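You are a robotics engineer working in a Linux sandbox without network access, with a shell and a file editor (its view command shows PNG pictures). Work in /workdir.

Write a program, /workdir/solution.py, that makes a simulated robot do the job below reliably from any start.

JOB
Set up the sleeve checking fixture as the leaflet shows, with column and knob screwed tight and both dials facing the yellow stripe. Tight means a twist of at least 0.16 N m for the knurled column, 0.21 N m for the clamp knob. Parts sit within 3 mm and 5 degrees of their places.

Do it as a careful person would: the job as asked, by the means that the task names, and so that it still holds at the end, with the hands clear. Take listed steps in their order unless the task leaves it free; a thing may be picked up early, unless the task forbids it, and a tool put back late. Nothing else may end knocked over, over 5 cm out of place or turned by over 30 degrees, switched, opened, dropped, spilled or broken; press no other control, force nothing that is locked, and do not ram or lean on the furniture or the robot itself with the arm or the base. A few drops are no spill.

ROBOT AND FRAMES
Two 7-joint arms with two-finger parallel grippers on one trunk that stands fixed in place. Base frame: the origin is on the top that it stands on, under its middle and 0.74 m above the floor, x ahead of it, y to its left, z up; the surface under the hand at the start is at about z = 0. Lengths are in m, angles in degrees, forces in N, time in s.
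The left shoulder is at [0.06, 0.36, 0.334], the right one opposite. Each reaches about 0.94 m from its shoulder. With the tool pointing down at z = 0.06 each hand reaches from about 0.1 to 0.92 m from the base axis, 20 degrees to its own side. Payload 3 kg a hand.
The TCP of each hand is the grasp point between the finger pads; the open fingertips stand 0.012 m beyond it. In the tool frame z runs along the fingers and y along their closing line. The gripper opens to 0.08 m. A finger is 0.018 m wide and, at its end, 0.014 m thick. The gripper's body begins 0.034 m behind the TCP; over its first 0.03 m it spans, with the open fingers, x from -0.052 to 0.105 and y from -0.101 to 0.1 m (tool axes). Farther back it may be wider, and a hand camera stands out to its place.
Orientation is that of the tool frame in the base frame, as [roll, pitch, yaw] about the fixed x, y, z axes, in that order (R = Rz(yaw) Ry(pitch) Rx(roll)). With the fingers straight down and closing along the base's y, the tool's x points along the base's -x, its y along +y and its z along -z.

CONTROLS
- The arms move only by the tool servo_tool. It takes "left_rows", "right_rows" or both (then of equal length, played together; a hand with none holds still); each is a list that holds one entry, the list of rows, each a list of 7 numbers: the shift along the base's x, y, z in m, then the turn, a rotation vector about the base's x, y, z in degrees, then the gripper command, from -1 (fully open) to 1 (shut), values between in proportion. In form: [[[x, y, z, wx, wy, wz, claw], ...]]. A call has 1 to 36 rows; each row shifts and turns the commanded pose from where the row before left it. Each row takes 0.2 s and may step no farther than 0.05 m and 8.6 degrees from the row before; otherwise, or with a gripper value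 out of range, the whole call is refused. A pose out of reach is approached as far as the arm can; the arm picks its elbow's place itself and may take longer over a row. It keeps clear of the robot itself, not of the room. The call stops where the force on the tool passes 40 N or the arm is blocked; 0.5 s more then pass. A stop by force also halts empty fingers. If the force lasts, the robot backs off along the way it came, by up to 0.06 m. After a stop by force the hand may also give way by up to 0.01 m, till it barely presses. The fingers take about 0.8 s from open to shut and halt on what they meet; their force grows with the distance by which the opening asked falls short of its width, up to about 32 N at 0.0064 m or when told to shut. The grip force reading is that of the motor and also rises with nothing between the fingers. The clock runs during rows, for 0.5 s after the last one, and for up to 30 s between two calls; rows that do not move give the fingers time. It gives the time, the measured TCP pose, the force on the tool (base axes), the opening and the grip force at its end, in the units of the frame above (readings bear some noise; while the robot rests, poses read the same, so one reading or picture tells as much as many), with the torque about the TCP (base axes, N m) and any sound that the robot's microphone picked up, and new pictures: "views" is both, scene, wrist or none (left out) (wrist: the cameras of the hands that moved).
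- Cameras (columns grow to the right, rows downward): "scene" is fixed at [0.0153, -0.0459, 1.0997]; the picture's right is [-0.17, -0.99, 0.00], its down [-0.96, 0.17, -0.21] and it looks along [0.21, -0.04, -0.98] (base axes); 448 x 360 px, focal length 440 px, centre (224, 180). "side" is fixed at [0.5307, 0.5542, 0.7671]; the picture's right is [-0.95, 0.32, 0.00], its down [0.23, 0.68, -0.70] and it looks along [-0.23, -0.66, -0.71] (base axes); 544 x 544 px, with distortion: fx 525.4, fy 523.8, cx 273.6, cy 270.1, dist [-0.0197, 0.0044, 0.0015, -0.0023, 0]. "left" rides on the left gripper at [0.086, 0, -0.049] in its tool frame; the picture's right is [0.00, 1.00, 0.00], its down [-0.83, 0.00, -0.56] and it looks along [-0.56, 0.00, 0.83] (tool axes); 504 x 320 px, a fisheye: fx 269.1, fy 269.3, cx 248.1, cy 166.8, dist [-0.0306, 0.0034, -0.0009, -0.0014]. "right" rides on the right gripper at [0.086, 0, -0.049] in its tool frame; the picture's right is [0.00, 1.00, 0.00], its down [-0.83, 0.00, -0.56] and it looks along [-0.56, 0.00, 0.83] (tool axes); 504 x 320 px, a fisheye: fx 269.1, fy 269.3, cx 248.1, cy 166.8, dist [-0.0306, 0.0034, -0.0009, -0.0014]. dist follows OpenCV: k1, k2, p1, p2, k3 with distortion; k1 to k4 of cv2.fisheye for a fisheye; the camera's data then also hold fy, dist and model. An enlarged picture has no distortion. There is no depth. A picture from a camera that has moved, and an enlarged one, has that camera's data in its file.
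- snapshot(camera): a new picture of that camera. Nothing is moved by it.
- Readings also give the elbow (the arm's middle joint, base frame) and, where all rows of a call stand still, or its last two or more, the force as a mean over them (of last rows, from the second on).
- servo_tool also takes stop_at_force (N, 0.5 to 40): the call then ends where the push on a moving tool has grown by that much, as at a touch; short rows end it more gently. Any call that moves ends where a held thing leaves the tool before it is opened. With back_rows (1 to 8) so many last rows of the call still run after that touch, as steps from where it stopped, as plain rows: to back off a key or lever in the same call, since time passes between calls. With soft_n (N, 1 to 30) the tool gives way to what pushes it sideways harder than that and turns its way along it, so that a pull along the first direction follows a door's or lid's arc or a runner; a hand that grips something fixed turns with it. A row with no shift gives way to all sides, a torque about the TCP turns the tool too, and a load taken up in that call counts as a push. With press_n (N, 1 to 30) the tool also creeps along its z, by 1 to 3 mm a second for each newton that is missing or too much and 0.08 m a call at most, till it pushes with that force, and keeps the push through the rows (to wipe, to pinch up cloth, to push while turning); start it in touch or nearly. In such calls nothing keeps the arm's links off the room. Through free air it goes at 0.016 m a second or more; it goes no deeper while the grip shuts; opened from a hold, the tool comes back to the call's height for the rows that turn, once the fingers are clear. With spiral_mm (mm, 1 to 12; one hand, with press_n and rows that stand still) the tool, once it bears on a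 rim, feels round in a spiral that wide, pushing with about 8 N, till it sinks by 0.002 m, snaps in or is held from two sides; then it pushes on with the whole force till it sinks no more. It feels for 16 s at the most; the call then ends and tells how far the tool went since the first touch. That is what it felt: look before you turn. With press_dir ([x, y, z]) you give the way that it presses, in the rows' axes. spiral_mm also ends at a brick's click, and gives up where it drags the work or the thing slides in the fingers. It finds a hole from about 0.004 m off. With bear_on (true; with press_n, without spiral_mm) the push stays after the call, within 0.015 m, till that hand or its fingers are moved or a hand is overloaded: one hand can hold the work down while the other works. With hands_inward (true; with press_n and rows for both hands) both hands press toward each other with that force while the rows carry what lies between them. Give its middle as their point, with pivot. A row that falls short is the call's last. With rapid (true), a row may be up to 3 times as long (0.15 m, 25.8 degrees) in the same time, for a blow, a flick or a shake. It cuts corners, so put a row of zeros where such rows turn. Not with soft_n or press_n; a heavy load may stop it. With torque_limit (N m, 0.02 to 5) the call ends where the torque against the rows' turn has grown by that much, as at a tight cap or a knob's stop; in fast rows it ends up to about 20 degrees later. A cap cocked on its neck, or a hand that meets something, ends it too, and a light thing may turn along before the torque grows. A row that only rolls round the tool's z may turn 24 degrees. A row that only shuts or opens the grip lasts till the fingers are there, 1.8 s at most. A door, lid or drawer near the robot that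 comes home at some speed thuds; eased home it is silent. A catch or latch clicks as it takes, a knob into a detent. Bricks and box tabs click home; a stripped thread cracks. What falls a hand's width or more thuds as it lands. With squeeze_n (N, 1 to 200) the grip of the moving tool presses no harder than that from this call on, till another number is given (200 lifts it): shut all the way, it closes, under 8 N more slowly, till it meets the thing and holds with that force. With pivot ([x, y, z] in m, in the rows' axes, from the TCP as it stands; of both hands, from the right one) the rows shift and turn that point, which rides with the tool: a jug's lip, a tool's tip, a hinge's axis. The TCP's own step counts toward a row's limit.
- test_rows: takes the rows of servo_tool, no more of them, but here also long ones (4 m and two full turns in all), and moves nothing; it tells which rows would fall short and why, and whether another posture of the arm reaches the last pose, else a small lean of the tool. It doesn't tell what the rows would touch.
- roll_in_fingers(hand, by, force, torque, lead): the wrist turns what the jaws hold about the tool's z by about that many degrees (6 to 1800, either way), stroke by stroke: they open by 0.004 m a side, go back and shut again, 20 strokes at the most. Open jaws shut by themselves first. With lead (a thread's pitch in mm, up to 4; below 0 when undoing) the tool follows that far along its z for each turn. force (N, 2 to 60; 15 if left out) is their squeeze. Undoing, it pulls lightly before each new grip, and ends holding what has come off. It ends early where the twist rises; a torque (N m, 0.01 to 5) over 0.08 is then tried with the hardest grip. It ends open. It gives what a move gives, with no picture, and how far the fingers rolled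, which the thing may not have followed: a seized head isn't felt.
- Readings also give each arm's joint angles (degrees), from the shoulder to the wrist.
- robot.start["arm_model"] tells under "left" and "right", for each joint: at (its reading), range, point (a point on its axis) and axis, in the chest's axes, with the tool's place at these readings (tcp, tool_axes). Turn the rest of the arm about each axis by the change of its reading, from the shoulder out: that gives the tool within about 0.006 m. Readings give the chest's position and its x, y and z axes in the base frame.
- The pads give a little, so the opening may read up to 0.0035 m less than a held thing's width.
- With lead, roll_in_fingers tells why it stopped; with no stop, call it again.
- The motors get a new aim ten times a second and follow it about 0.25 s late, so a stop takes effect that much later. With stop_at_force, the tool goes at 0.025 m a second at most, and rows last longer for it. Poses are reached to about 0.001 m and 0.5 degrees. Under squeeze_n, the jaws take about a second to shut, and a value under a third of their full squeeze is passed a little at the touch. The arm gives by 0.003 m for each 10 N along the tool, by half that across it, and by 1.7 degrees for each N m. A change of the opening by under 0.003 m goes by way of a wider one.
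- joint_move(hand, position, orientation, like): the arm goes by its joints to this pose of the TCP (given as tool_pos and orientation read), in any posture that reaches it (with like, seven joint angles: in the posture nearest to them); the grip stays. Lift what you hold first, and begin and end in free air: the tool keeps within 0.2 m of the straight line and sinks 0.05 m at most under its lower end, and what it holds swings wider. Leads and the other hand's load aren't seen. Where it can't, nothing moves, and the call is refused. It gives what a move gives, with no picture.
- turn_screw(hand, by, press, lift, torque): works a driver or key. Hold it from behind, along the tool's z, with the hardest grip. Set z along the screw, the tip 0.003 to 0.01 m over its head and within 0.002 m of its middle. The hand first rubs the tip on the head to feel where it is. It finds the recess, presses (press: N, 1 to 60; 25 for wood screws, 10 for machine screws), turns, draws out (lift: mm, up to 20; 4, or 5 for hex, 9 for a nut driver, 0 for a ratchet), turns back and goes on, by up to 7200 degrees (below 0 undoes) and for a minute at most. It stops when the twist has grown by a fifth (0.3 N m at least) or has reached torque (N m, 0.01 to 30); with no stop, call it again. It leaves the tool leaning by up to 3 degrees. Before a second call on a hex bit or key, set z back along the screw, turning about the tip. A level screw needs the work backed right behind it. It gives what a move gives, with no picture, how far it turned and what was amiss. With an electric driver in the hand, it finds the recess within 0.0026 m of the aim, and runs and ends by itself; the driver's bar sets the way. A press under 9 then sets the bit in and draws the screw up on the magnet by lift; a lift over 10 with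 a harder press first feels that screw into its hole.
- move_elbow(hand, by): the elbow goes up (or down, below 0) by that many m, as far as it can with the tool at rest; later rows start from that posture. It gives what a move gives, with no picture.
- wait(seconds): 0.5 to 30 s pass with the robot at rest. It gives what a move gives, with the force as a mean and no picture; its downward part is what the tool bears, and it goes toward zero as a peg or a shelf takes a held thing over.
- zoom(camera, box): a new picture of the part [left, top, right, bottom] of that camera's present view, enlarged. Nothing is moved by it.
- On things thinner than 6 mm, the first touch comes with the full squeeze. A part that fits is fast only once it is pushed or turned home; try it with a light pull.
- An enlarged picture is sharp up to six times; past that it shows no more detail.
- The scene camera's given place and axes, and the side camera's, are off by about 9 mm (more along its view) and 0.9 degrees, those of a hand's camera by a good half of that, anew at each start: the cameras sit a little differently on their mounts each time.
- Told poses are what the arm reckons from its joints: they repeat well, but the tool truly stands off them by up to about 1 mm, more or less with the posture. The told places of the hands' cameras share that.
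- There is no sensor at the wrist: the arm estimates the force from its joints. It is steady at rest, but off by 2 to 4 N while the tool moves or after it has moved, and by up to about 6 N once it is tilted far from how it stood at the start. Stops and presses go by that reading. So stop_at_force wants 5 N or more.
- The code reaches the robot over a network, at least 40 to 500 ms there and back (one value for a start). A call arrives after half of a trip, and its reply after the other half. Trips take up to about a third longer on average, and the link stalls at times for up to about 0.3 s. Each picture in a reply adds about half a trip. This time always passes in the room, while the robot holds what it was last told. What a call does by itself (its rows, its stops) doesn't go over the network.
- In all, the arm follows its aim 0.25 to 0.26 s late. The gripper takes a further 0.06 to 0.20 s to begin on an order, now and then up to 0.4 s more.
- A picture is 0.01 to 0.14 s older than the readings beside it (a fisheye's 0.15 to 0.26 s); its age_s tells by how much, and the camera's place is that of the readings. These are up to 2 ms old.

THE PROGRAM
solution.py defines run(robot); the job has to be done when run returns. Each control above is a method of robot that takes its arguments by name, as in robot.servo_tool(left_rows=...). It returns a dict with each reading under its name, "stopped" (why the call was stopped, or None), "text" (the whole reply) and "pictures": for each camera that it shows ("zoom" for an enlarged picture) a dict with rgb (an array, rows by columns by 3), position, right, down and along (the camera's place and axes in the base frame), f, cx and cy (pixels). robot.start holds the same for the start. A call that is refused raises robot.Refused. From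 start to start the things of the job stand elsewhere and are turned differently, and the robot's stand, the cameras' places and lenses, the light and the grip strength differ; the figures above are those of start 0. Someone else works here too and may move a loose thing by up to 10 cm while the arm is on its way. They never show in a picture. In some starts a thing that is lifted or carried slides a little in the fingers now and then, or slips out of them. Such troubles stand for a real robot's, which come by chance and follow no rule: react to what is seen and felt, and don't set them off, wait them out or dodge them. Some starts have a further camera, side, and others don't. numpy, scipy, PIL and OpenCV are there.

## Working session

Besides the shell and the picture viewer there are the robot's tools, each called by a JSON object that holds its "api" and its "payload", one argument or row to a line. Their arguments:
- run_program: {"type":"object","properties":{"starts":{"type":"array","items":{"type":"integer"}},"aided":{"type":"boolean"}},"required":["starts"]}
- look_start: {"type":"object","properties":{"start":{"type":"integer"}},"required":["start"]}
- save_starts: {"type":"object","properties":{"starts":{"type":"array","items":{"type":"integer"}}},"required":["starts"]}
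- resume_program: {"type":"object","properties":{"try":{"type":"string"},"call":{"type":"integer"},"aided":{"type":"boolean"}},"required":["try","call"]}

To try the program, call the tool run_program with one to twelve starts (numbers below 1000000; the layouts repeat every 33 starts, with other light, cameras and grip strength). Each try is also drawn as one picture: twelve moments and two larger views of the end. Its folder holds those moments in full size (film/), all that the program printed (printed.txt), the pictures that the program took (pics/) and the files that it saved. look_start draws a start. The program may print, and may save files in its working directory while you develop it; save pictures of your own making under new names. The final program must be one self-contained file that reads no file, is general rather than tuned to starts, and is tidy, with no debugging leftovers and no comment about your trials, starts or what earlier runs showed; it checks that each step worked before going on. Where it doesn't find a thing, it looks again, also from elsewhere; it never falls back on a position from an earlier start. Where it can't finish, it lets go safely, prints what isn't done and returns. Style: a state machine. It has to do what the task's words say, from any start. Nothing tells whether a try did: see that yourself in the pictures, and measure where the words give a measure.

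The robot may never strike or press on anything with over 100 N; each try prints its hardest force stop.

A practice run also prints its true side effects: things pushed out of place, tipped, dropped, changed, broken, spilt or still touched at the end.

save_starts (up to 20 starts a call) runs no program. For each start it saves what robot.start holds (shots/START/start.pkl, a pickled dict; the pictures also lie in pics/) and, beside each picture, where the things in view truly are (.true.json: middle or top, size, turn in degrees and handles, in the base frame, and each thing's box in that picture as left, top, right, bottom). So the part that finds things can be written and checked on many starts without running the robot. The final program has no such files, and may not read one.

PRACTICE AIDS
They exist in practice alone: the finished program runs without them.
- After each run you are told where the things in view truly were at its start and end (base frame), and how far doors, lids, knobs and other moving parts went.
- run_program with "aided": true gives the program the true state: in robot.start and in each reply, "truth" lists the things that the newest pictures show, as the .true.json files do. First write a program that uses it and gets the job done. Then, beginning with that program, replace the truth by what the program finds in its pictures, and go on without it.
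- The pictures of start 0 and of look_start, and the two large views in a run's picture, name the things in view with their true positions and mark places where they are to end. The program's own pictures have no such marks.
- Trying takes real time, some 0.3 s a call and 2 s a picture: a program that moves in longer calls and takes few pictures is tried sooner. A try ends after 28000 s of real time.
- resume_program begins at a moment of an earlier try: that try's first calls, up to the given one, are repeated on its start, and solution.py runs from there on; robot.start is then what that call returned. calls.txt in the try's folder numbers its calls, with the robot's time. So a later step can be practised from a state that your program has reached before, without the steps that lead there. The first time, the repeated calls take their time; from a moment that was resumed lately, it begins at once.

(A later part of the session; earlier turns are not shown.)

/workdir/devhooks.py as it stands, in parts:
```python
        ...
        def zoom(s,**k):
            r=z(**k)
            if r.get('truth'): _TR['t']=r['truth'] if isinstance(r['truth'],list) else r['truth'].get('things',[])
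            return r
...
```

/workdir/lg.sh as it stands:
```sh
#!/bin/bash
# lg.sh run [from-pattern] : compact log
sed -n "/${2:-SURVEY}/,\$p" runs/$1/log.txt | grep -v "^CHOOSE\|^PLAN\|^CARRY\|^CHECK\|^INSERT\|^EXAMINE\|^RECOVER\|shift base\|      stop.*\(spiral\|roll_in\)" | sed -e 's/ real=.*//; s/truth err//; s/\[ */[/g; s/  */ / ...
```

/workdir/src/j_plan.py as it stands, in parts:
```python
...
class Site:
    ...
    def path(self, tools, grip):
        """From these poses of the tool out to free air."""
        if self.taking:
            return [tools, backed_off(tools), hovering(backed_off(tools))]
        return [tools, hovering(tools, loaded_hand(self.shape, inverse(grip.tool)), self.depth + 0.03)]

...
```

```bash
cd /workdir && grep -n "40 N" runs/034_start9/trace.txt | cut -c1-60; n=$(grep -n "40 N" runs/034_start9/trace.txt | head -1 | cut -d: -f1); sed -n "$((n-8)),$((n+3))p" runs/034_start9/trace.txt | cut -c1-330; ./lg.sh 034_start9 "TAKE column" | head -40
```

```text
684:1898.9 left roll_in_fingers {'by': 720, 'force': 15, 'to
686:1902.4 left servo_tool {'sum': [0.2, -1.3, -5.5, 0.4, 0.
1813.2 left servo_tool {'sum': [-0.8, -2.3, 0.0, 1.0, -0.9, -0.2], 'n': 1, 'claw': 1.0} -> [0.3393, 0.1435, 0.194] [-179.9, 1.1, -135.2] F [-0.6, -0.8, -0.7] [-0.25, 0.05, 0.15] gap 0.0256 q [35.5, -20.1, 2.9, 163.4, -0.1, 36.4, 83.1] 
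1817.7 left servo_tool {'stop_at_force': 14, 'sum': [-0.6, 0.3, -90.6, 0.3, -0.0, 0.3], 'n': 4, 'claw': 1.0} -> [0.3383, 0.1439, 0.1032] [179.7, 1.3, -134.7] F [-0.8, 0.1, -1.9] [-0.18, 0.06, 0.09] gap 0.0256 q [33.1, -1.9, 4.6, 164.6, -4.0, 17.4, 86.8] 
1819.3 left wait {'seconds': 0.5} -> [0.3383, 0.1439, 0.1034] [179.8, 1.3, -134.7] F [-0.8, 0.0, -1.8] [-0.19, -0.02, 0.05] gap 0.0256 q [33.1, -2.0, 4.6, 164.6, -4.0, 17.5, 86.8] 
1821.3 left servo_tool {'sum': [0.2, -0.6, -1.9, 0.3, -0.3, -0.2], 'n': 1, 'claw': 1.0} -> [0.3383, 0.1436, 0.1016] [179.6, 2.0, -134.7] F [-0.7, -0.3, -2.3] [-0.23, 0.01, 0.18] gap 0.0256 q [32.7, -1.5, 4.8, 164.5, -6.5, 17.2, 89.0] 
1823.5 left servo_tool {'stop_at_force': 9, 'sum': [0.2, -0.3, -19.6, -0.4, 0.0, -0.2], 'n': 7, 'claw': 1.0} -> [0.3392, 0.1449, 0.0886] [-180.0, 1.7, -135.1] F [-0.1, 2.9, -0.9] [-0.14, -0.04, 0.12] gap 0.0256 q [32.3, 1.5, 4.5, 164.4, -7.6, 13.9, 89.1] stopped in row 6 (left hand): the force on the tool changed by as much as w
1865.1 left roll_in_fingers {'by': 720, 'force': 15, 'torque': 0.22399999999999998, 'lead': 1.5} -> [0.3405, 0.1462, 0.0855] [179.3, -1.7, 44.9] F [0.4, -1.8, -0.9] [0.01, 0.15, 0.05] gap 0.0407 q [18.7, 2.4, 16.9, 164.6, -10.6, 12.4, -89.1] 
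1866.5 left wait {'seconds': 0.5} -> [0.3405, 0.1462, 0.0855] [179.3, -1.7, 44.9] F [0.4, -1.8, -0.9] [-0.03, 0.17, 0.05] gap 0.0407 q [18.7, 2.4, 16.9, 164.6, -10.6, 12.4, -89.1] 
1869.0 left servo_tool {'sum': [-0.4, -0.3, -1.2, -0.7, 1.7, 0.0], 'n': 1, 'claw': 1.0} -> [0.3403, 0.1459, 0.0842] [-179.9, -0.5, 45.0] F [2.8, 3.6, 0.0] [-0.22, 0.02, 0.05] gap 0.0256 q [18.2, 2.7, 18.0, 164.1, -5.9, 13.4, -93.1] 
1898.9 left roll_in_fingers {'by': 720, 'force': 15, 'torque': 0.22399999999999998, 'lead': 1.5} -> [0.3398, 0.1469, 0.0882] [-179.8, -0.5, -55.4] F [-0.8, -2.0, -0.4] [-0.06, -0.07, 0.11] gap 0.0252 q [-31.7, 4.0, 64.9, 164.5, -15.2, 13.8, -187.5] the force on the tool passed its limit at 40 N (the readings are from after the s
1900.3 left wait {'seconds': 0.5} -> [0.3397, 0.1469, 0.0882] [-179.8, -0.6, -55.5] F [-3.5, -1.2, 6.5] [-0.03, -0.04, 0.02] gap 0.0252 q [-31.7, 4.0, 64.9, 164.5, -15.5, 13.7, -187.3] 
1902.4 left servo_tool {'sum': [0.2, -1.3, -5.5, 0.4, 0.5, -0.0], 'n': 2, 'claw': 1.0} -> [0.34, 0.1464, 0.0874] [-179.7, -0.4, -55.5] F [-0.8, -0.8, 0.5] [-0.03, -0.05, 0.08] gap 0.0252 q [-30.2, 4.6, 63.0, 164.2, -17.8, 13.9, -185.5] stopped in row 2 (left hand): the force on the tool passed its limit at 40 N (the readings are
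1903.9 left servo_tool {'sum': [0.0, 0.0, 0.0, -0.3, 0.1, 41.5], 'n': 3, 'claw': 1.0} -> [0.3398, 0.1462, 0.0876] [-180.0, -0.6, -13.8] F [-1.5, -1.9, 5.2] [-0.08, 0.26, 0.06] gap 0.0252 q [-22.4, 3.4, 56.4, 164.5, -13.0, 13.4, -147.2] 
TAKE column t=1725
 plan left tilt 10 cost 7.9 open 8.0 to_seat False pad [-9. 0. 57.7] leave [0.401 0.5606 0.0584]
 shift column [0.3 0.3 0.1] 0.61 227
 closed 25.6 [0.1 -1.2 0.3]
 hold column [-1.1 0.1 -0.2] [0.2 -0.5 0.1] 0.66 228 25.6
SET_DOWN column t=1760
 examine column 0.74 [0.4 0.56 0.044] -> [0.3993 0.5587 0.0444] tilt 1 [229, 230] [229, 230] False | [0.3 0.7 -0.6] tilt 0 yaw -107.0
TAKE column t=1784
 plan left tilt 0 cost 2.7 open 8.0 to_seat True pad [0. 0. 60.] leave [0.3395 0.1461 0.082 ]
 shift column [-0.2 0.4 0.2] 0.59 231
 closed 25.6 [-1.8 -1.8 0.1]
 hold column [-1.5 0.4 1.8] [0.1 1.3 -0. ] 0.58 232 25.6
 hold column [-0.9 -0.1 0.5] [0.1 0.4 -0. ] 0.59 233 25.6
 down 5.1 drop 0.0 True [0.7 1.6] [-0.1 2.9 -0.9]
SCREW column t=1824
 roll 2.0 1.8 None 720.0
 seated column [0.1 -0.2 2.5] 0.7 0.61 [0.9] [234] | [0.8 1.8 1.6] tilt 0 yaw -179.0
 roll 4.2 0.5 the force on the tool passed its limit at 40 N (the readings are from after the stop); the commanded pose is now the measured one 452.0
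 seated column [-0. 0.1 0.9] 0.5 0.56 [0.97] [235] | [-0.5 0.1 1. ] tilt 0 yaw 91.0
 stop 1902.4 servo_tool {'sum': [0.2, -1.3, -5.5, 0.4, 0.5, -0.0], 'n': 2, 'claw': 1.0} stopped in row 2 (left hand): the force on the tool passed its limit at 40 N (the 
 tighten [0.06, 0.04, 0.1] [0.02, 0.05, 0.1, -0.03, 0.02, 0.03, 0.11, 0.17, 0.05, 0.1, -0.01, 0.05, 0.13, 0.13, 0.09, 0.09, 0.1, 0.27, 0.11, 0.19, 0.12, 0.01, 0.15, 0.06,
 roll 6.6 0.4 None 360.0
 seated column [0.1 0.1 0.3] 0.4 0.57 [1.] [236] | [-0.5 0.1 0.4] tilt 0 yaw -161.0
 tighten [0.09, 0.05, 0.01] [0.16, 0.16, 0.15, 0.31, 0.3, 0.28, 0.34, 0.28, 0.26, 0.23, 0.24, 0.3, 0.31, 0.21, 0.32, 0.34] 0.0
 seated column [-0. -0.1 -0.2] 0.6 0.59 [1.] [237] | [-0.5 0.1 -0.2] tilt 0 yaw 180.0
 examine pillar 0.66 [0.367 0.377 0.05 ] -> [0.3664 0.377 0.05 ] tilt 0 [238, 239] [238, 239] False | [-0.6 1. -0. ] tilt 0 yaw -94.0
TAKE pillar t=2030
 plan right tilt 0 cost 0.7 open 8.0 to_seat True pad [0. 0. 65.] leave [0.3399 -0.0059 0.074 ]
 shift pillar [-0. -0.6 0.2] 0.63 240
 closed 19.8 [0.6 1.7 0. ]
 hold pillar [0.5 -0.1 -0.1] [0.1 -0.8 0. ] 0.68 241 19.8
 hold pillar [0.3 0. 0. ] [0. 0.4 0. ] 0.66 242 19.8
 down 0.8 drop 0.0 False [-0.3 0.3] [1.7 -1.1 3.8]
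 seated pillar [-0. 0.1 -0. ] 0.2 0.57 [0.93] [243] | [-0.1 0.3 0.8] tilt 0 yaw 41.0
 examine sleeve 0.64 [0.455 -0.386 0.015] -> [0.4548 -0.3864 0.0149] tilt 0 [244, 245] [244, 245] False | [-0.2 -0.4 -0.1] tilt 0 yaw -62.0
TAKE sleeve t=2097
 plan right tilt 0 cost 0.4 open 8.0 to_seat True pad [0. 0. 18.] leave [0.3397 0.0701 0.051 ]
 shift sleeve [0. 0.1 -0.1] 0.6 246
 closed 55.8 [0.8 1.6 2.4]
 hold sleeve [-0.5 0.1 -0.3] [0.1 -0.3 0. ] 0.49 247 55.8
```

```bash
cd /workdir && grep -n "40 N" runs/034_start17/trace.txt | cut -c1-60; n=$(grep -n "40 N" runs/034_start17/trace.txt | head -1 | cut -d: -f1); sed -n "$((n-10)),$((n+3))p" runs/034_start17/trace.txt | cut -c1-330; ./lg.sh 034_start17 "TAKE sleeve" | head -60
```

```text
470:1004.5 right servo_tool {'stop_at_force': 9, 'sum': [0.6
594:1340.5 left servo_tool {'sum': [0.0, 0.0, 117.1, 0.0, 0.
985.7 right servo_tool {'sum': [0.0, 0.0, 20.0, 0.0, 0.0, 0.0], 'n': 5, 'claw': 1.0} -> [0.5408, -0.6003, 0.0795] [179.9, 0.0, -60.3] F [-2.8, 0.9, -4.5] [-0.01, -0.3, -0.07] gap 0.0258 q [-27.1, 23.5, 0.5, 129.5, -0.7, 27.0, -145.7] 
987.5 right servo_tool {'sum': [0.0, 0.0, 114.5, 0.0, 0.0, 0.0], 'n': 6, 'claw': 1.0} -> [0.5401, -0.6003, 0.1941] [179.9, 0.0, -60.3] F [-0.1, 0.7, -3.6] [0.0, -0.01, 0.01] gap 0.0258 q [-27.6, 9.2, 1.0, 129.0, -0.4, 41.8, -145.9] 
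989.7 right joint_move {'position': [0.546, -0.373, 0.231], 'orientation': [180.0, -0.0, -83.0]} -> [0.5455, -0.3723, 0.2316] [-179.8, -0.1, -82.7] F [-1.2, -0.9, -3.2] [0.17, -0.1, 0.03] gap 0.0258 q [-12.8, -2.6, 11.4, 137.9, 0.6, 44.5, -99.2] 
991.6 right joint_move {'position': [0.488, -0.212, 0.241], 'orientation': [-180.0, -0.0, -108.0]} -> [0.4877, -0.2118, 0.2407] [180.0, 0.1, -107.6] F [-0.7, -0.6, -1.8] [0.21, -0.03, 0.08] gap 0.0258 q [19.0, -8.8, 0.1, 143.4, 0.2, 45.3, -53.5] 
993.7 right joint_move {'position': [0.34, -0.054, 0.194], 'orientation': [180.0, -0.0, -135.0]} -> [0.34, -0.0548, 0.1939] [-179.8, -0.1, -134.7] F [-0.4, -0.9, -3.0] [0.11, -0.07, -0.07] gap 0.0258 q [45.5, -9.3, 2.0, 152.5, 0.2, 37.0, 2.1] 
994.8 right wait {'seconds': 0.5} -> [0.3398, -0.0548, 0.1939] [-179.8, -0.1, -134.7] F [-0.2, -0.5, -3.8] [0.16, -0.02, -0.02] gap 0.0258 q [45.5, -9.3, 2.1, 152.5, 0.2, 37.0, 2.1] 
996.1 right servo_tool {'sum': [-1.6, -0.5, 0.0, 0.4, -0.9, -0.3], 'n': 1, 'claw': 1.0} -> [0.3382, -0.0552, 0.1938] [-179.6, 1.1, -135.2] F [-0.8, -0.1, -3.5] [0.1, 0.03, 0.01] gap 0.0258 q [45.4, -9.9, 2.4, 153.5, -0.2, 35.4, 3.1] 
1000.5 right servo_tool {'stop_at_force': 14, 'sum': [0.0, -0.1, -93.2, -0.3, 0.1, 0.2], 'n': 4, 'claw': 1.0} -> [0.3385, -0.0547, 0.1006] [-179.4, 0.5, -135.2] F [-1.4, 0.0, -2.5] [0.18, -0.19, 0.02] gap 0.0258 q [44.7, 6.0, 2.7, 154.1, -2.6, 19.5, 5.0] 
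1001.6 right wait {'seconds': 0.5} -> [0.3385, -0.0547, 0.1007] [-179.4, 0.5, -135.2] F [-1.6, -0.1, -2.5] [0.15, -0.21, 0.08] gap 0.0258 q [44.7, 5.9, 2.7, 154.1, -2.6, 19.5, 5.0] 
1002.8 right servo_tool {'sum': [0.0, -0.1, -2.1, 0.0, -0.4, 0.2], 'n': 1, 'claw': 1.0} -> [0.3379, -0.055, 0.0989] [-179.1, 1.1, -134.7] F [-2.2, 0.8, -3.2] [0.0, -0.26, 0.03] gap 0.0258 q [44.9, 6.2, 2.4, 154.5, -3.9, 18.4, 5.7] 
1004.5 right servo_tool {'stop_at_force': 9, 'sum': [0.6, 0.2, -19.8, -0.2, 0.2, -0.3], 'n': 7, 'claw': 1.0} -> [0.3395, -0.0549, 0.0876] [-179.6, 1.0, -135.2] F [-1.0, 0.9, -2.7] [0.13, -0.02, 0.05] gap 0.0258 q [44.5, 8.4, 2.7, 154.0, -3.1, 16.6, 5.3] stopped in row 6 (right hand): the force on the tool passed its limit at 40 
1055.1 right roll_in_fingers {'by': 720, 'force': 15, 'torque': 0.22399999999999998, 'lead': 1.5} -> [0.3402, -0.0539, 0.0844] [-178.8, 1.3, -135.6] F [-0.8, 0.4, 0.0] [0.1, -0.1, 0.08] gap 0.0409 q [33.3, 9.5, 12.5, 153.7, -11.9, 16.1, 12.6] 
1056.2 right wait {'seconds': 0.5} -> [0.3402, -0.0539, 0.0844] [-178.8, 1.3, -135.6] F [-1.0, 0.4, -0.3] [0.11, -0.1, 0.08] gap 0.0409 q [33.3, 9.5, 12.5, 153.7, -11.9, 16.1, 12.6] 
1057.8 right servo_tool {'sum': [-0.4, -0.6, 1.7, -0.1, 1.8, 0.0], 'n': 1, 'claw': 1.0} -> [0.3396, -0.0547, 0.0853] [-179.9, -0.1, -135.6] F [-3.9, 0.7, -1.3] [0.0, -0.15, -0.08] gap 0.0255 q [31.5, 9.4, 14.4, 153.2, -7.7, 18.0, 8.7] 
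TAKE sleeve t=1200
 plan right tilt 54 cost 16.1 open 8.0 to_seat True pad [-16.1 0. 15.3] leave [0.343 -0.1305 0.0551]
 shift sleeve [-0.3 -0.9 0.3] 0.56 148
 closed 55.7 [-1. -0.6 0.4]
 hold sleeve [-4.6 -0.2 -0.4] [-0. -14.4 -0. ] 0.52 149 55.7
 !! CARRY the sleeve has shifted too far in the fingers
 hold sleeve [-0.5 -0.1 0.7] [-0. 1.6 -0. ] 0.56 150 55.7
SET_DOWN sleeve t=1234
 examine sleeve 0.63 [0.16 -0.02 0.019] -> [0.1576 -0.0203 0.0145] tilt 0 [151, 152] [151, 152] False | [0.6 -0.3 -0.5] tilt 0 yaw -160.0
TAKE sleeve t=1265
 plan left tilt 0 cost 2.6 open 8.0 to_seat True pad [0. 0. 18.] leave [0.3401 -0.1305 0.051 ]
 shift sleeve [-0.3 -0.4 -0.4] 0.53 153
 closed 56.0 [0. 1.1 -0.2]
 hold sleeve [-0.1 -0.2 -0.9] [0.1 -0.6 0. ] 0.5 154 56.0
 hold sleeve [0.1 -0. -0.1] [0.1 -0. 0. ] 0.53 155 56.0
 shift spigot [-0.4 -0.2 0.1] 0.56 155
 down 0.5 drop 0.0 False [-0.3 -0.3] [-1.1 3.5 1.8]
 seated sleeve [-0.1 -0.1 0. ] 0.1 0.52 [1.] [156] | [0.4 -1. 0.5] tilt 0 yaw -85.0
 examine bridge 0.64 [0.228 -0.325 0.014] -> [0.2276 -0.3248 0.0134] tilt 0 [157, 158] [157, 158] False | [-0.4 -0.8 -0.6] tilt 0 yaw -168.0
TAKE bridge t=1320
 plan left tilt 36 cost 13.1 open 8.0 to_seat True pad [-18.9 0. 3.1] leave [0.3401 -0.1171 0.0936]
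 shift bridge [0.1 -0.1 0.1] 0.79 159
 closed 28.0 [-0.1 4.3 0.7]
 stop 1340.5 servo_tool {'sum': [0.0, 0.0, 117.1, 0.0, 0.0, 0.0], 'n': 6, 'claw': 1.0} stopped in row 3 (left hand): the force on the tool passed its limit at 40 N (the r
 hold bridge [-3.4 -0. 2.8] [0. -15.7 -0.1] 0.68 160 27.4
 !! CARRY the bridge has shifted too far in the fingers
 hold bridge [-2.7 0.1 2.4] [0.1 2.4 -0.1] 0.76 161 27.4
SET_DOWN bridge t=1352
 examine bridge 0.73 [0.54 0.32 0.005] -> [0.5412 0.3204 0.0052] tilt 4 [162, 163] [162, 163] False | [1.2 -0.6 -0.8] tilt 0 yaw 75.0
TAKE bridge t=1374
 plan left tilt 0 cost 0.9 open 8.0 to_seat True pad [0. 0. 14.] leave [0.3401 -0.1305 0.094 ]
 shift bridge [-0.3 0. 0.2] 0.82 164
 closed 27.7 [-0.3 2.2 1. ]
 hold bridge [0.2 0. 0.4] [-0. -0.3 -0.1] 0.74 165 27.7
 hold bridge [-0.1 -0. -0.1] [-0. 0.1 -0. ] 0.73 166 27.7
 shift column [0. 0. 0.] 0.0 166
 down 0.0 drop 0.0 False [-0.3 -0.6] [-0.8 2.4 0.7]
 seated bridge [0.4 -0.1 0.6] 0.1 0.76 [0.96] [167] | [-0.1 -1.1 0. ] tilt 0 yaw -90.0
 examine washer 0.71 [0.193 -0.202 0.004] -> [0.1933 -0.2018 0.0045] tilt 0 [168, 169] [168, 169] False | [0.3 -0.8 0.5] tilt 0 yaw 21.0
TAKE washer t=1418
 plan left tilt 0 cost 3.6 open 8.0 to_seat True pad [0. 0. 13.5] leave [0.3401 -0.0545 0.1055]
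 shift washer [-0.5 0.1 0.2] 0.74 170
 closed 25.2 [0.3 1.4 0. ]
 hold washer [-0.9 -0.1 -0.5] [-0. -0.8 -0. ] 0.64 171 25.2
 hold washer [-0.5 -0. 0.4] [-0. -0.5 0. ] 0.67 172 25.2
 shift column [-0.3 -0.2 0. ] 0.42 172
 down -0.1 drop 0.0 False [0.2 -0.1] [-2.9 1.1 3.2]
 seated washer [-0. 0. -0.2] 0.2 0.71 [0.91] [173] | [0.1 -1.7 -0.1] tilt 0 yaw 51.0
 examine knob 0.52 [0.425 -0.319 0.018] -> [0.4237 -0.3191 0.0198] tilt 2 [174, 175] [174, 175] False | [-0.3 -0.1 1.8] tilt 0 yaw 162.0
TAKE knob t=1462
 plan left tilt 0 cost 0.2 open 8.0 to_seat True pad [0. 0. 12.5] leave [0.3401 -0.0545 0.1125]
 shift knob [-0.3 0.2 -0.5] 0.43 176
 closed 32.2 [-0.1 2.5 2.6]
 hold knob [-1.8 -0.2 2.2] [0.1 1.2 -0. ] 0.62 177 32.2
 hold knob [-0.3 0. 0.3] [0.2 -0.3 -0. ] 0.64 178 32.2
 shift column [0.1 -0.1 0.1] 0.36 178
 down 8.9 drop 0.0 True [0.4 -0.4] [-0.2 2.2 0.3]
SCREW knob t=1490
 roll 6.3 1.3 None 720.0
 seated knob [-0. 0.1 6.5] 0.1 0.54 [1.] [179] | [0.7 -1. 2.4] tilt 0 yaw -128.0
```

```bash
cd /workdir && sed -n 586,600p runs/034_start17/trace.txt | cut -c1-300; ls runs/034_start17/pics | sed -n 1,6p; cat mont.py; python3 - <<'E'
import glob,os,cv2,numpy as np
fs=sorted(glob.glob('runs/034_start17/pics/*zoom.png'),key=lambda f:int(os.path.basename(f).split('_')[0]))
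ims=[cv2.resize(cv2.imread(fs[i]),(480,480)) for i in (157,158,159)]
cv2.imwrite('tmp/o.png',np.hstack(ims))
E
```

```text
1326.3 left joint_move {'position': [0.241, -0.322, 0.148], 'orientation': [180.0, -36.0, -168.0]} -> [0.2407, -0.3223, 0.1469] [179.9, -35.9, -168.0] F [0.2, 4.6, 0.1] [-0.49, 0.01, 0.17] gap 0.0619 q [58.9, 45.3, 11.3, 81.8, 30.5, 64.3, 63.2] 
1327.5 left servo_tool {'sum': [0.0, 0.0, 0.0, 0.0, 0.0, 0.0], 'n': 1, 'claw': -0.1} -> [0.2408, -0.3222, 0.1474] [-180.0, -36.0, -168.1] F [0.1, 4.3, 0.0] [-0.4, 0.06, 0.13] gap 0.044 q [58.8, 45.2, 11.3, 81.9, 30.5, 64.3, 63.1] 
1331.7 left servo_tool {'stop_at_force': 14, 'sum': [0.1, 0.4, -89.8, 0.0, -0.0, -0.1], 'n': 3, 'claw': -0.1} -> [0.2407, -0.3211, 0.0577] [-180.0, -36.0, -168.1] F [0.6, 2.8, -0.1] [-0.41, -0.05, 0.23] gap 0.044 q [59.1, 54.4, 11.6, 79.6, 30.6, 58.5, 59.4] 
1332.8 left wait {'seconds': 0.5} -> [0.2408, -0.3212, 0.0581] [-179.9, -35.9, -168.1] F [0.6, 3.3, -0.3] [-0.48, -0.01, 0.24] gap 0.044 q [59.1, 54.3, 11.6, 79.6, 30.6, 58.4, 59.5] 
1334.0 left servo_tool {'sum': [-5.1, -1.5, -7.4, 0.1, 0.1, -0.2], 'n': 1, 'claw': -0.1} -> [0.2353, -0.3233, 0.0497] [180.0, -36.0, -168.6] F [0.2, 3.7, -0.3] [-0.4, 0.14, 0.25] gap 0.044 q [59.5, 55.4, 11.7, 79.0, 30.4, 58.1, 59.3] 
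1336.1 left servo_tool {'stop_at_force': 10, 'sum': [-20.3, -3.7, -28.2, 0.0, -0.0, 0.4], 'n': 2, 'claw': -0.1} -> [0.2159, -0.3266, 0.0234] [-179.8, -35.9, -168.1] F [1.9, 3.6, 2.9] [-0.47, -0.06, 0.27] gap 0.044 q [60.8, 57.7, 12.4, 79.4, 31.1, 54.5, 59.2] 
1337.8 left servo_tool {'squeeze_n': 200, 'sum': [0.0, 0.0, 0.0, 0.0, 0.0, 0.0], 'n': 1, 'claw': 1.0} -> [0.2147, -0.3266, 0.0218] [179.9, -36.2, -168.2] F [-0.1, 4.3, 0.7] [-0.27, -0.15, 0.07] gap 0.028 q [60.8, 58.1, 12.5, 78.8, 31.0, 55.0, 59.2] 
1339.4 left servo_tool {'sum': [0.0, 0.0, 20.0, 0.0, 0.0, 0.0], 'n': 5, 'claw': 1.0} -> [0.2148, -0.3264, 0.0402] [179.9, -35.8, -168.3] F [1.6, 4.5, -5.8] [-0.42, -0.04, -0.21] gap 0.028 q [60.7, 55.7, 12.4, 80.3, 30.8, 55.7, 60.0] 
1340.5 left servo_tool {'sum': [0.0, 0.0, 117.1, 0.0, 0.0, 0.0], 'n': 6, 'claw': 1.0} -> [0.2137, -0.3267, 0.0568] [-179.7, -35.5, -167.9] F [0.4, 2.6, -2.0] [-0.32, -0.07, 0.07] gap 0.0277 q [60.7, 53.3, 12.5, 82.0, 30.9, 55.4, 60.8] stopped in row 3 (left hand): the force on the tool passed its li
1343.2 left joint_move {'position': [0.325, -0.127, 0.173], 'orientation': [179.0, -33.0, 97.0]} -> [0.3243, -0.1269, 0.1727] [179.1, -33.2, 96.9] F [-0.7, 2.9, -1.3] [-0.36, -0.17, -0.05] gap 0.0274 q [65.7, 30.6, -0.6, 97.5, -10.4, 83.7, -14.2] 
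1344.2 left joint_move {'position': [0.34, -0.117, 0.157], 'orientation': [-180.0, -36.0, 90.0]} -> [0.3404, -0.1167, 0.1572] [179.8, -35.8, 90.3] F [-0.3, 2.8, -0.3] [-0.24, -0.07, -0.04] gap 0.0274 q [65.3, 32.5, -0.7, 97.4, -14.3, 83.4, -19.3] 
1345.3 left wait {'seconds': 0.5} -> [0.3399, -0.1171, 0.1568] [-180.0, -35.9, 90.2] F [-0.2, 2.4, -0.2] [-0.22, -0.14, 0.06] gap 0.0274 q [65.3, 32.6, -0.7, 97.2, -14.2, 83.6, -19.4] 
1347.0 left servo_tool {'sum': [0.0, 0.0, 45.0, 0.0, 0.0, 0.0], 'n': 3, 'claw': 1.0} -> [0.3396, -0.117, 0.2022] [-180.0, -35.9, 90.1] F [-1.5, 2.0, -0.8] [-0.1, -0.1, -0.33] gap 0.0274 q [65.1, 28.9, -0.3, 96.0, -14.2, 88.4, -20.4] 
1349.9 left joint_move {'position': [0.507, 0.191, 0.224], 'orientation': [169.0, -45.0, 91.0]} -> [0.5077, 0.1898, 0.2241] [168.8, -45.3, 91.4] F [-1.1, 2.1, -0.2] [0.0, 0.01, -0.16] gap 0.0274 q [43.1, 7.5, -8.1, 129.3, -44.7, 70.5, -32.2] 
1351.1 left joint_move {'position': [0.543, 0.33, 0.165], 'orientation': [-180.0, -52.0, 75.0]} -> [0.5426, 0.3297, 0.1654] [-179.9, -51.5, 75.1] F [-2.3, 2.3, -0.4] [-0.09, -0.29, -0.37] gap 0.0274 q [33.5, 11.9, -15.6, 136.1, -62.1, 57.5, -39.6] 
000_left.json
000_left.png
000_right.json
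000_right.png
000_scene.json
000_scene.png
import sys,cv2,numpy as np
def mont(files,out,cols,scale=1.0,labels=None):
    ims=[cv2.imread(f) if isinstance(f,str) else f for f in files]
    ims=[cv2.resize(i,None,fx=scale,fy=scale,interpolation=cv2.INTER_CUBIC if scale>1 else cv2.INTER_AREA) for i in ims]
    h=max(i.shape[0] for i in ims); w=max(i.shape[1] for i in ims)
    rows=(len(ims)+cols-1)//cols
    M=np.zeros((rows*h,cols*w,3),np.uint8)
    for k,i in enumerate(ims):
        i=i.copy()
        if labels: cv2.putText(i,str(labels[k]),(3,14),0,0.5,(0,255,0),1)
        M[k//cols*h:k//cols*h+i.shape[0],k%cols*w:k%cols*w+i.shape[1]]=i
    cv2.imwrite(out,M)
if __name__=='__main__':
    import os
    mont(sys.argv[4:],sys.argv[1],int(sys.argv[2]),float(sys.argv[3]),[os.path.basename(f) for f in sys.argv[4:]])
```

View /workdir/tmp/o.png

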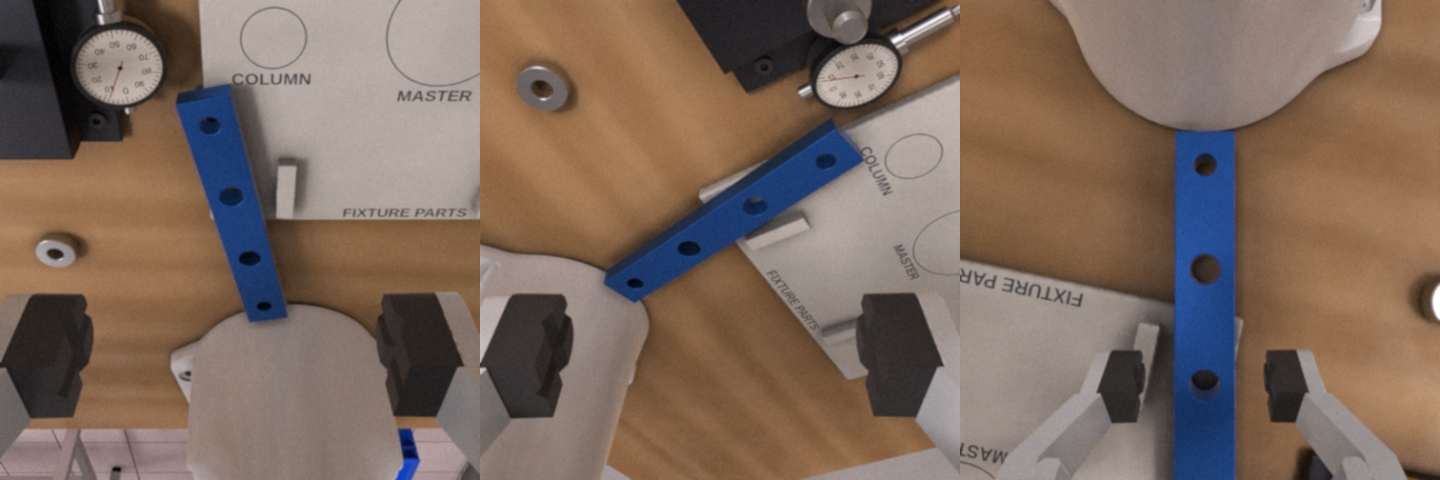

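```bash
cd /workdir && ./lg.sh 034_start28 "TAKE knob" | head -42; echo; ./lg.sh 034_start38 "TAKE dial" | head -24; grep -n "SET_DOWN" runs/034_start38/log.txt | cut -c1-50
```

```text
TAKE knob t=1136
 plan left tilt 0 cost 2.7 open 8.0 to_seat True pad [0. 0. 14.5] leave [0.3393 0.1455 0.1145]
 shift knob [-0.8 -0.6 -0.5] 0.62 135
 closed 32.0 [1.2 0.5 -0.3]
 hold knob [-0.6 0. 1.2] [0.1 1.2 -0. ] 0.61 136 32.0
 hold knob [-0.2 -0.1 0.1] [0.1 -0.1 0. ] 0.63 137 32.0
 shift column [-0.2 -0.2 0.1] 0.42 137
 down 9.7 drop 0.0 True [-0. -0.5] [0.5 -0.8 -0.8]
 spiral 9.7 [-0.1 -0.5] it sank and bears again, or is held from two sides; the commanded pose is now th
 hold knob [-0.2 -0.1 0.4] [-0. 0. 0.] 0.65 138 32.0
 shift column [-0.1 -0.2 0.1] 0.41 138
 down 10.0 drop 0.0 True [0.3 -0.2] [-0.3 0.1 0.2]
 spiral 10.0 [0.3 -0.1] it sank and bears again, or is held from two sides; the commanded pose is now th
 hold knob [-0.2 0. 0.2] [-0. -0.2 0. ] 0.65 139 32.0
 shift column [-0.1 -0.3 0. ] 0.4 139
 down 9.9 drop 0.0 True [0.4 -0.6] [0.7 0.4 0.4]
 spiral 9.8 [0.3 -0.6] it sank and bears again, or is held from two sides; the commanded pose is now th
 !! INSERT the knob does not go in
 hold knob [-0.1 -0. 0.2] [0. 0.2 0. ] 0.7 140 32.0
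SET_DOWN knob t=1196
 examine knob 0.61 [0.18 -0.001 0.01 ] -> [0.1813 -0. 0.0114] tilt 2 [141, 142] [141, 142] False | [0.3 -0. 1.4] tilt 0 yaw -72.0
TAKE knob t=1215
 plan right tilt 0 cost 1.7 open 8.0 to_seat True pad [0. 0. 14.5] leave [0.3393 0.1455 0.1145]
 shift knob [-0. -0. 0.] 0.0 143
 examine knob 0.0 [0.181 -0. 0.01 ] -> [0.1579 0.0043 0.0146] tilt 176 [144, 145] [144, 145] False | [58.9 -5.7 4.6] tilt 0 yaw -72.0
 candidate knob 0.68 [0.1 0.008 0.019] | [1.3 -1.5 9.4] tilt 0 yaw -72.0
 examine knob 0.63 [0.1 0.008 0.019] -> [0.1005 0.0094 0.0126] tilt 2 [147, 148] [147, 148] False | [1.5 -0.6 2.6] tilt 0 yaw -72.0
 examine knob 0.62 [0.1 0.009 0.013] -> [0.1002 0.0095 0.0123] tilt 2 [149, 150] [149, 150] False | [1.2 -0.5 2.3] tilt 0 yaw -72.0
TAKE knob t=1260
 plan right tilt -20 cost 9.6 open 8.0 to_seat False pad [4.6 0. 15.7] leave [0.1607 0.0007 0.0163]
 shift knob [0.3 0.3 -1.2] 0.58 151
 closed 32.0 [0.7 0. 1. ]
 hold knob [-1.3 0.3 3.2] [-0.5 0.8 0.4] 0.7 152 32.0
SET_DOWN knob t=1290
 examine knob 0.59 [0.159 -0. 0.011] -> [0.1611 0.0009 0.0117] tilt 1 [153, 154] [153, 154] False | [1.1 -0.1 1.7] tilt 0 yaw -24.0
TAKE knob t=1310
 plan right tilt 0 cost 1.9 open 8.0 to_seat True pad [0. 0. 14.5] leave [0.3393 0.1455 0.1145]
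 shift knob [0.1 0.4 0.4] 0.53 155
 closed 32.0 [0.6 -0.6 1. ]
 hold knob [-2. 0.5 -0.1] [0. -0.6 0. ] 0.63 156 32.0
 hold knob [-0.1 0.1 -0. ] [0. 0.1 0. ] 0.64 157 32.0
 shift column [0.2 -0. -0. ] 0.33 157

TAKE dial t=1415
 plan left tilt -72 cost 11.2 open 8.0 to_seat True pad [56.9 0. 26.3] leave [0.3444 0.1918 0.1262]
 shift dial [-0.1 -0.1 -0.1] 0.49 155
 closed 43.0 [-0.4 0.2 2.4]
 hold dial [-1.3 0.2 0. ] [-0. -0.2 0. ] 0.51 156 43.0
 hold dial [-0.3 0.1 0.1] [-0.1 -0.5 0.2] 0.47 157 43.0
 shift bush [0.1 0.2 0.6] 0.48 157
 down 1.0 drop 0.0 True [-0.1 0.3] [-1.6 0.9 2.8]
 seated dial [-0. 0.1 -0.9] 0.6 0.65 [0.83] [158] | [-1.9 1.6 0.7] tilt 0 yaw 45.0
 examine dial 0.6 [0.151 -0.186 0.009] -> [0.1511 -0.1858 0.0093] tilt 90 [159, 160] [159, 160] False | [-0.9 0.2 0.3] tilt 90 yaw -84.0
TAKE dial t=1466
 plan left tilt 128 cost 43.1 open 8.0 to_seat False pad [-54.4 0. -32.9] leave [0.1477 0.0323 0.0166]
 shift dial [0.6 0.7 0.1] 0.54 161
 closed 42.7 [-0.3 -0.5 3.6]
 hold dial [-0.1 0.3 0.4] [-0.1 1. 0.3] 0.62 162 42.7
SET_DOWN dial t=1494
 examine dial 0.55 [0.16 0.02 0.009] -> [0.1591 0.0192 0.0094] tilt 90 [163, 164] [163, 164] False | [0.1 -0.8 0.4] tilt 90 yaw -136.0
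TAKE dial t=1526
 plan left tilt 105 cost 20.3 open 8.0 to_seat False pad [-61.8 0. -7.6] leave [0.1641 0.0646 0.0177]
 shift dial [0.6 0.4 -0.1] 0.57 165
 closed 42.5 [-0.3 -1.5 0.8]
 exc left joint_move it found no way there; nothing moved
 exc left joint_move it found no way there; nothing moved
 hold dial [-0.7 0.1 -0.6] [-0. 0.7 -0.2] 0.64 166 42.5
108:SET_DOWN spigot t=617 real=528 cpu=95
307:SET_DOWN dial t=1494 real=1029 cpu=142
320:SET_DOWN dial t=1565 real=1068 cpu=151
321:   !! SET_DOWN the left hand was held up: None
325:SET_DOWN dial t=1575 real=1076 cpu=154
326:   !! SET_DOWN the left hand was held up: None
330:SET_DOWN dial t=1586 real=1084 cpu=157
346:SET_DOWN dial t=1662 real=1124 cpu=164
```

```bash
cd /workdir && ./lg.sh 034_start34 | grep -B14 -A8 "does not reach"; grep -B3 -A1 "missed" runs/034_start36/log.txt runs/034_start28/log.txt -h | cut -c1-170
```

```text
 shift button [-0.2 -0.3 0.2] 0.77 90
 closed 12.7 [1.6 -1.3 0.9]
 hold button [0.1 0.2 -0.6] [-0. 1.6 0. ] 0.65 91 12.7
 hold button [0.2 0.1 -0.2] [-0. 0.3 0. ] 0.57 92 12.7
 down 0.6 drop 0.0 False [0.5 0.3] [1.1 2.2 6.2]
 seated button [0.1 -0.1 0.2] 0.2 0.69 [0.75] [93] | [0.3 0.5 0.6] tilt 0 yaw -41.0
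 examine button 0.77 [0.154 0.292 0.012] -> [0.154 0.2926 0.0121] tilt 1 [94, 95] [94, 95] False | [-0. 0.6 0.1] tilt 0 yaw -2.0
TAKE button t=628
 plan left tilt 54 cost 16.5 open 8.0 to_seat True pad [-21.5 0. 20.7] leave [0.3575 0.1437 0.0385]
 shift button [0.5 -0.5 0. ] 0.79 96
 missed [0.6 -0.3 -3.9]
 examine button 0.77 [0.154 0.293 0.012] -> [0.154 0.2925 0.0118] tilt 0 [97, 98] [97, 98] False | [-0. 0.5 -0.2] tilt 0 yaw -2.0
TAKE button t=665
 plan left tilt 54 cost 22.4 open 8.0 to_seat True pad [-21.5 0. 20.7] leave [0.3575 0.1437 0.0385]
 !! TAKE the left arm does not reach there
 examine button 0.79 [0.154 0.292 0.012] -> [0.1538 0.2927 0.0117] tilt 0 [99, 100] [99, 100] False | [-0.2 0.7 -0.3] tilt 0 yaw -2.0
TAKE button t=677
 plan right tilt 60 cost 25.0 open 8.0 to_seat True pad [-25.1 0. 20.6] leave [0.3576 0.1421 0.0485]
 shift button [-0.1 -0.4 0. ] 0.81 101
 closed 12.2 [0.9 1.7 0.4]
 hold button [1.6 0. 0.2] [0. 3.8 0. ] 0.72 102 12.2
 hold button [0.5 0.1 -0.2] [0. 0.1 0. ] 0.77 103 12.4
 hold button [-0.1 -0. -0.1] [-0. -0.2 -0. ] 0.75 104 12.4
    plan right tilt -36 cost 10.9 open 8.0 to_seat True pad [31.1  0.  61.6] leave [0.3489 0.138  0.1321]
    shift dial [ 0.4 -0.1 -0.1] 0.61 179
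    closed 39.7 [ 0.8 -1.3  2.3]
    missed [-0.8  0.1 -0.7]
CHOOSE dial t=2068 real=1210 cpu=172
--
    plan right tilt 54 cost 12.0 open 8.0 to_seat True pad [-45.3   0.   47.4] leave [0.3495 0.1376 0.1285]
    shift dial [-0.8 -0.1  0.1] 0.74 182
    closed 39.4 [ 1.7 -1.1  0.5]
    missed [-0.2 -0.2 -0.7]
CHOOSE dial t=2105 real=1227 cpu=176
--
    plan left tilt -36 cost 10.9 open 8.0 to_seat True pad [31.1  0.  61.6] leave [0.3473 0.0353 0.1321]
    shift dial [-0.1  0.2  0. ] 0.6 205
    closed 39.4 [2.8 0.3 1.2]
    missed [-0.8 -0.4 -0.3]
CHOOSE dial t=2011 real=1378 cpu=227
```

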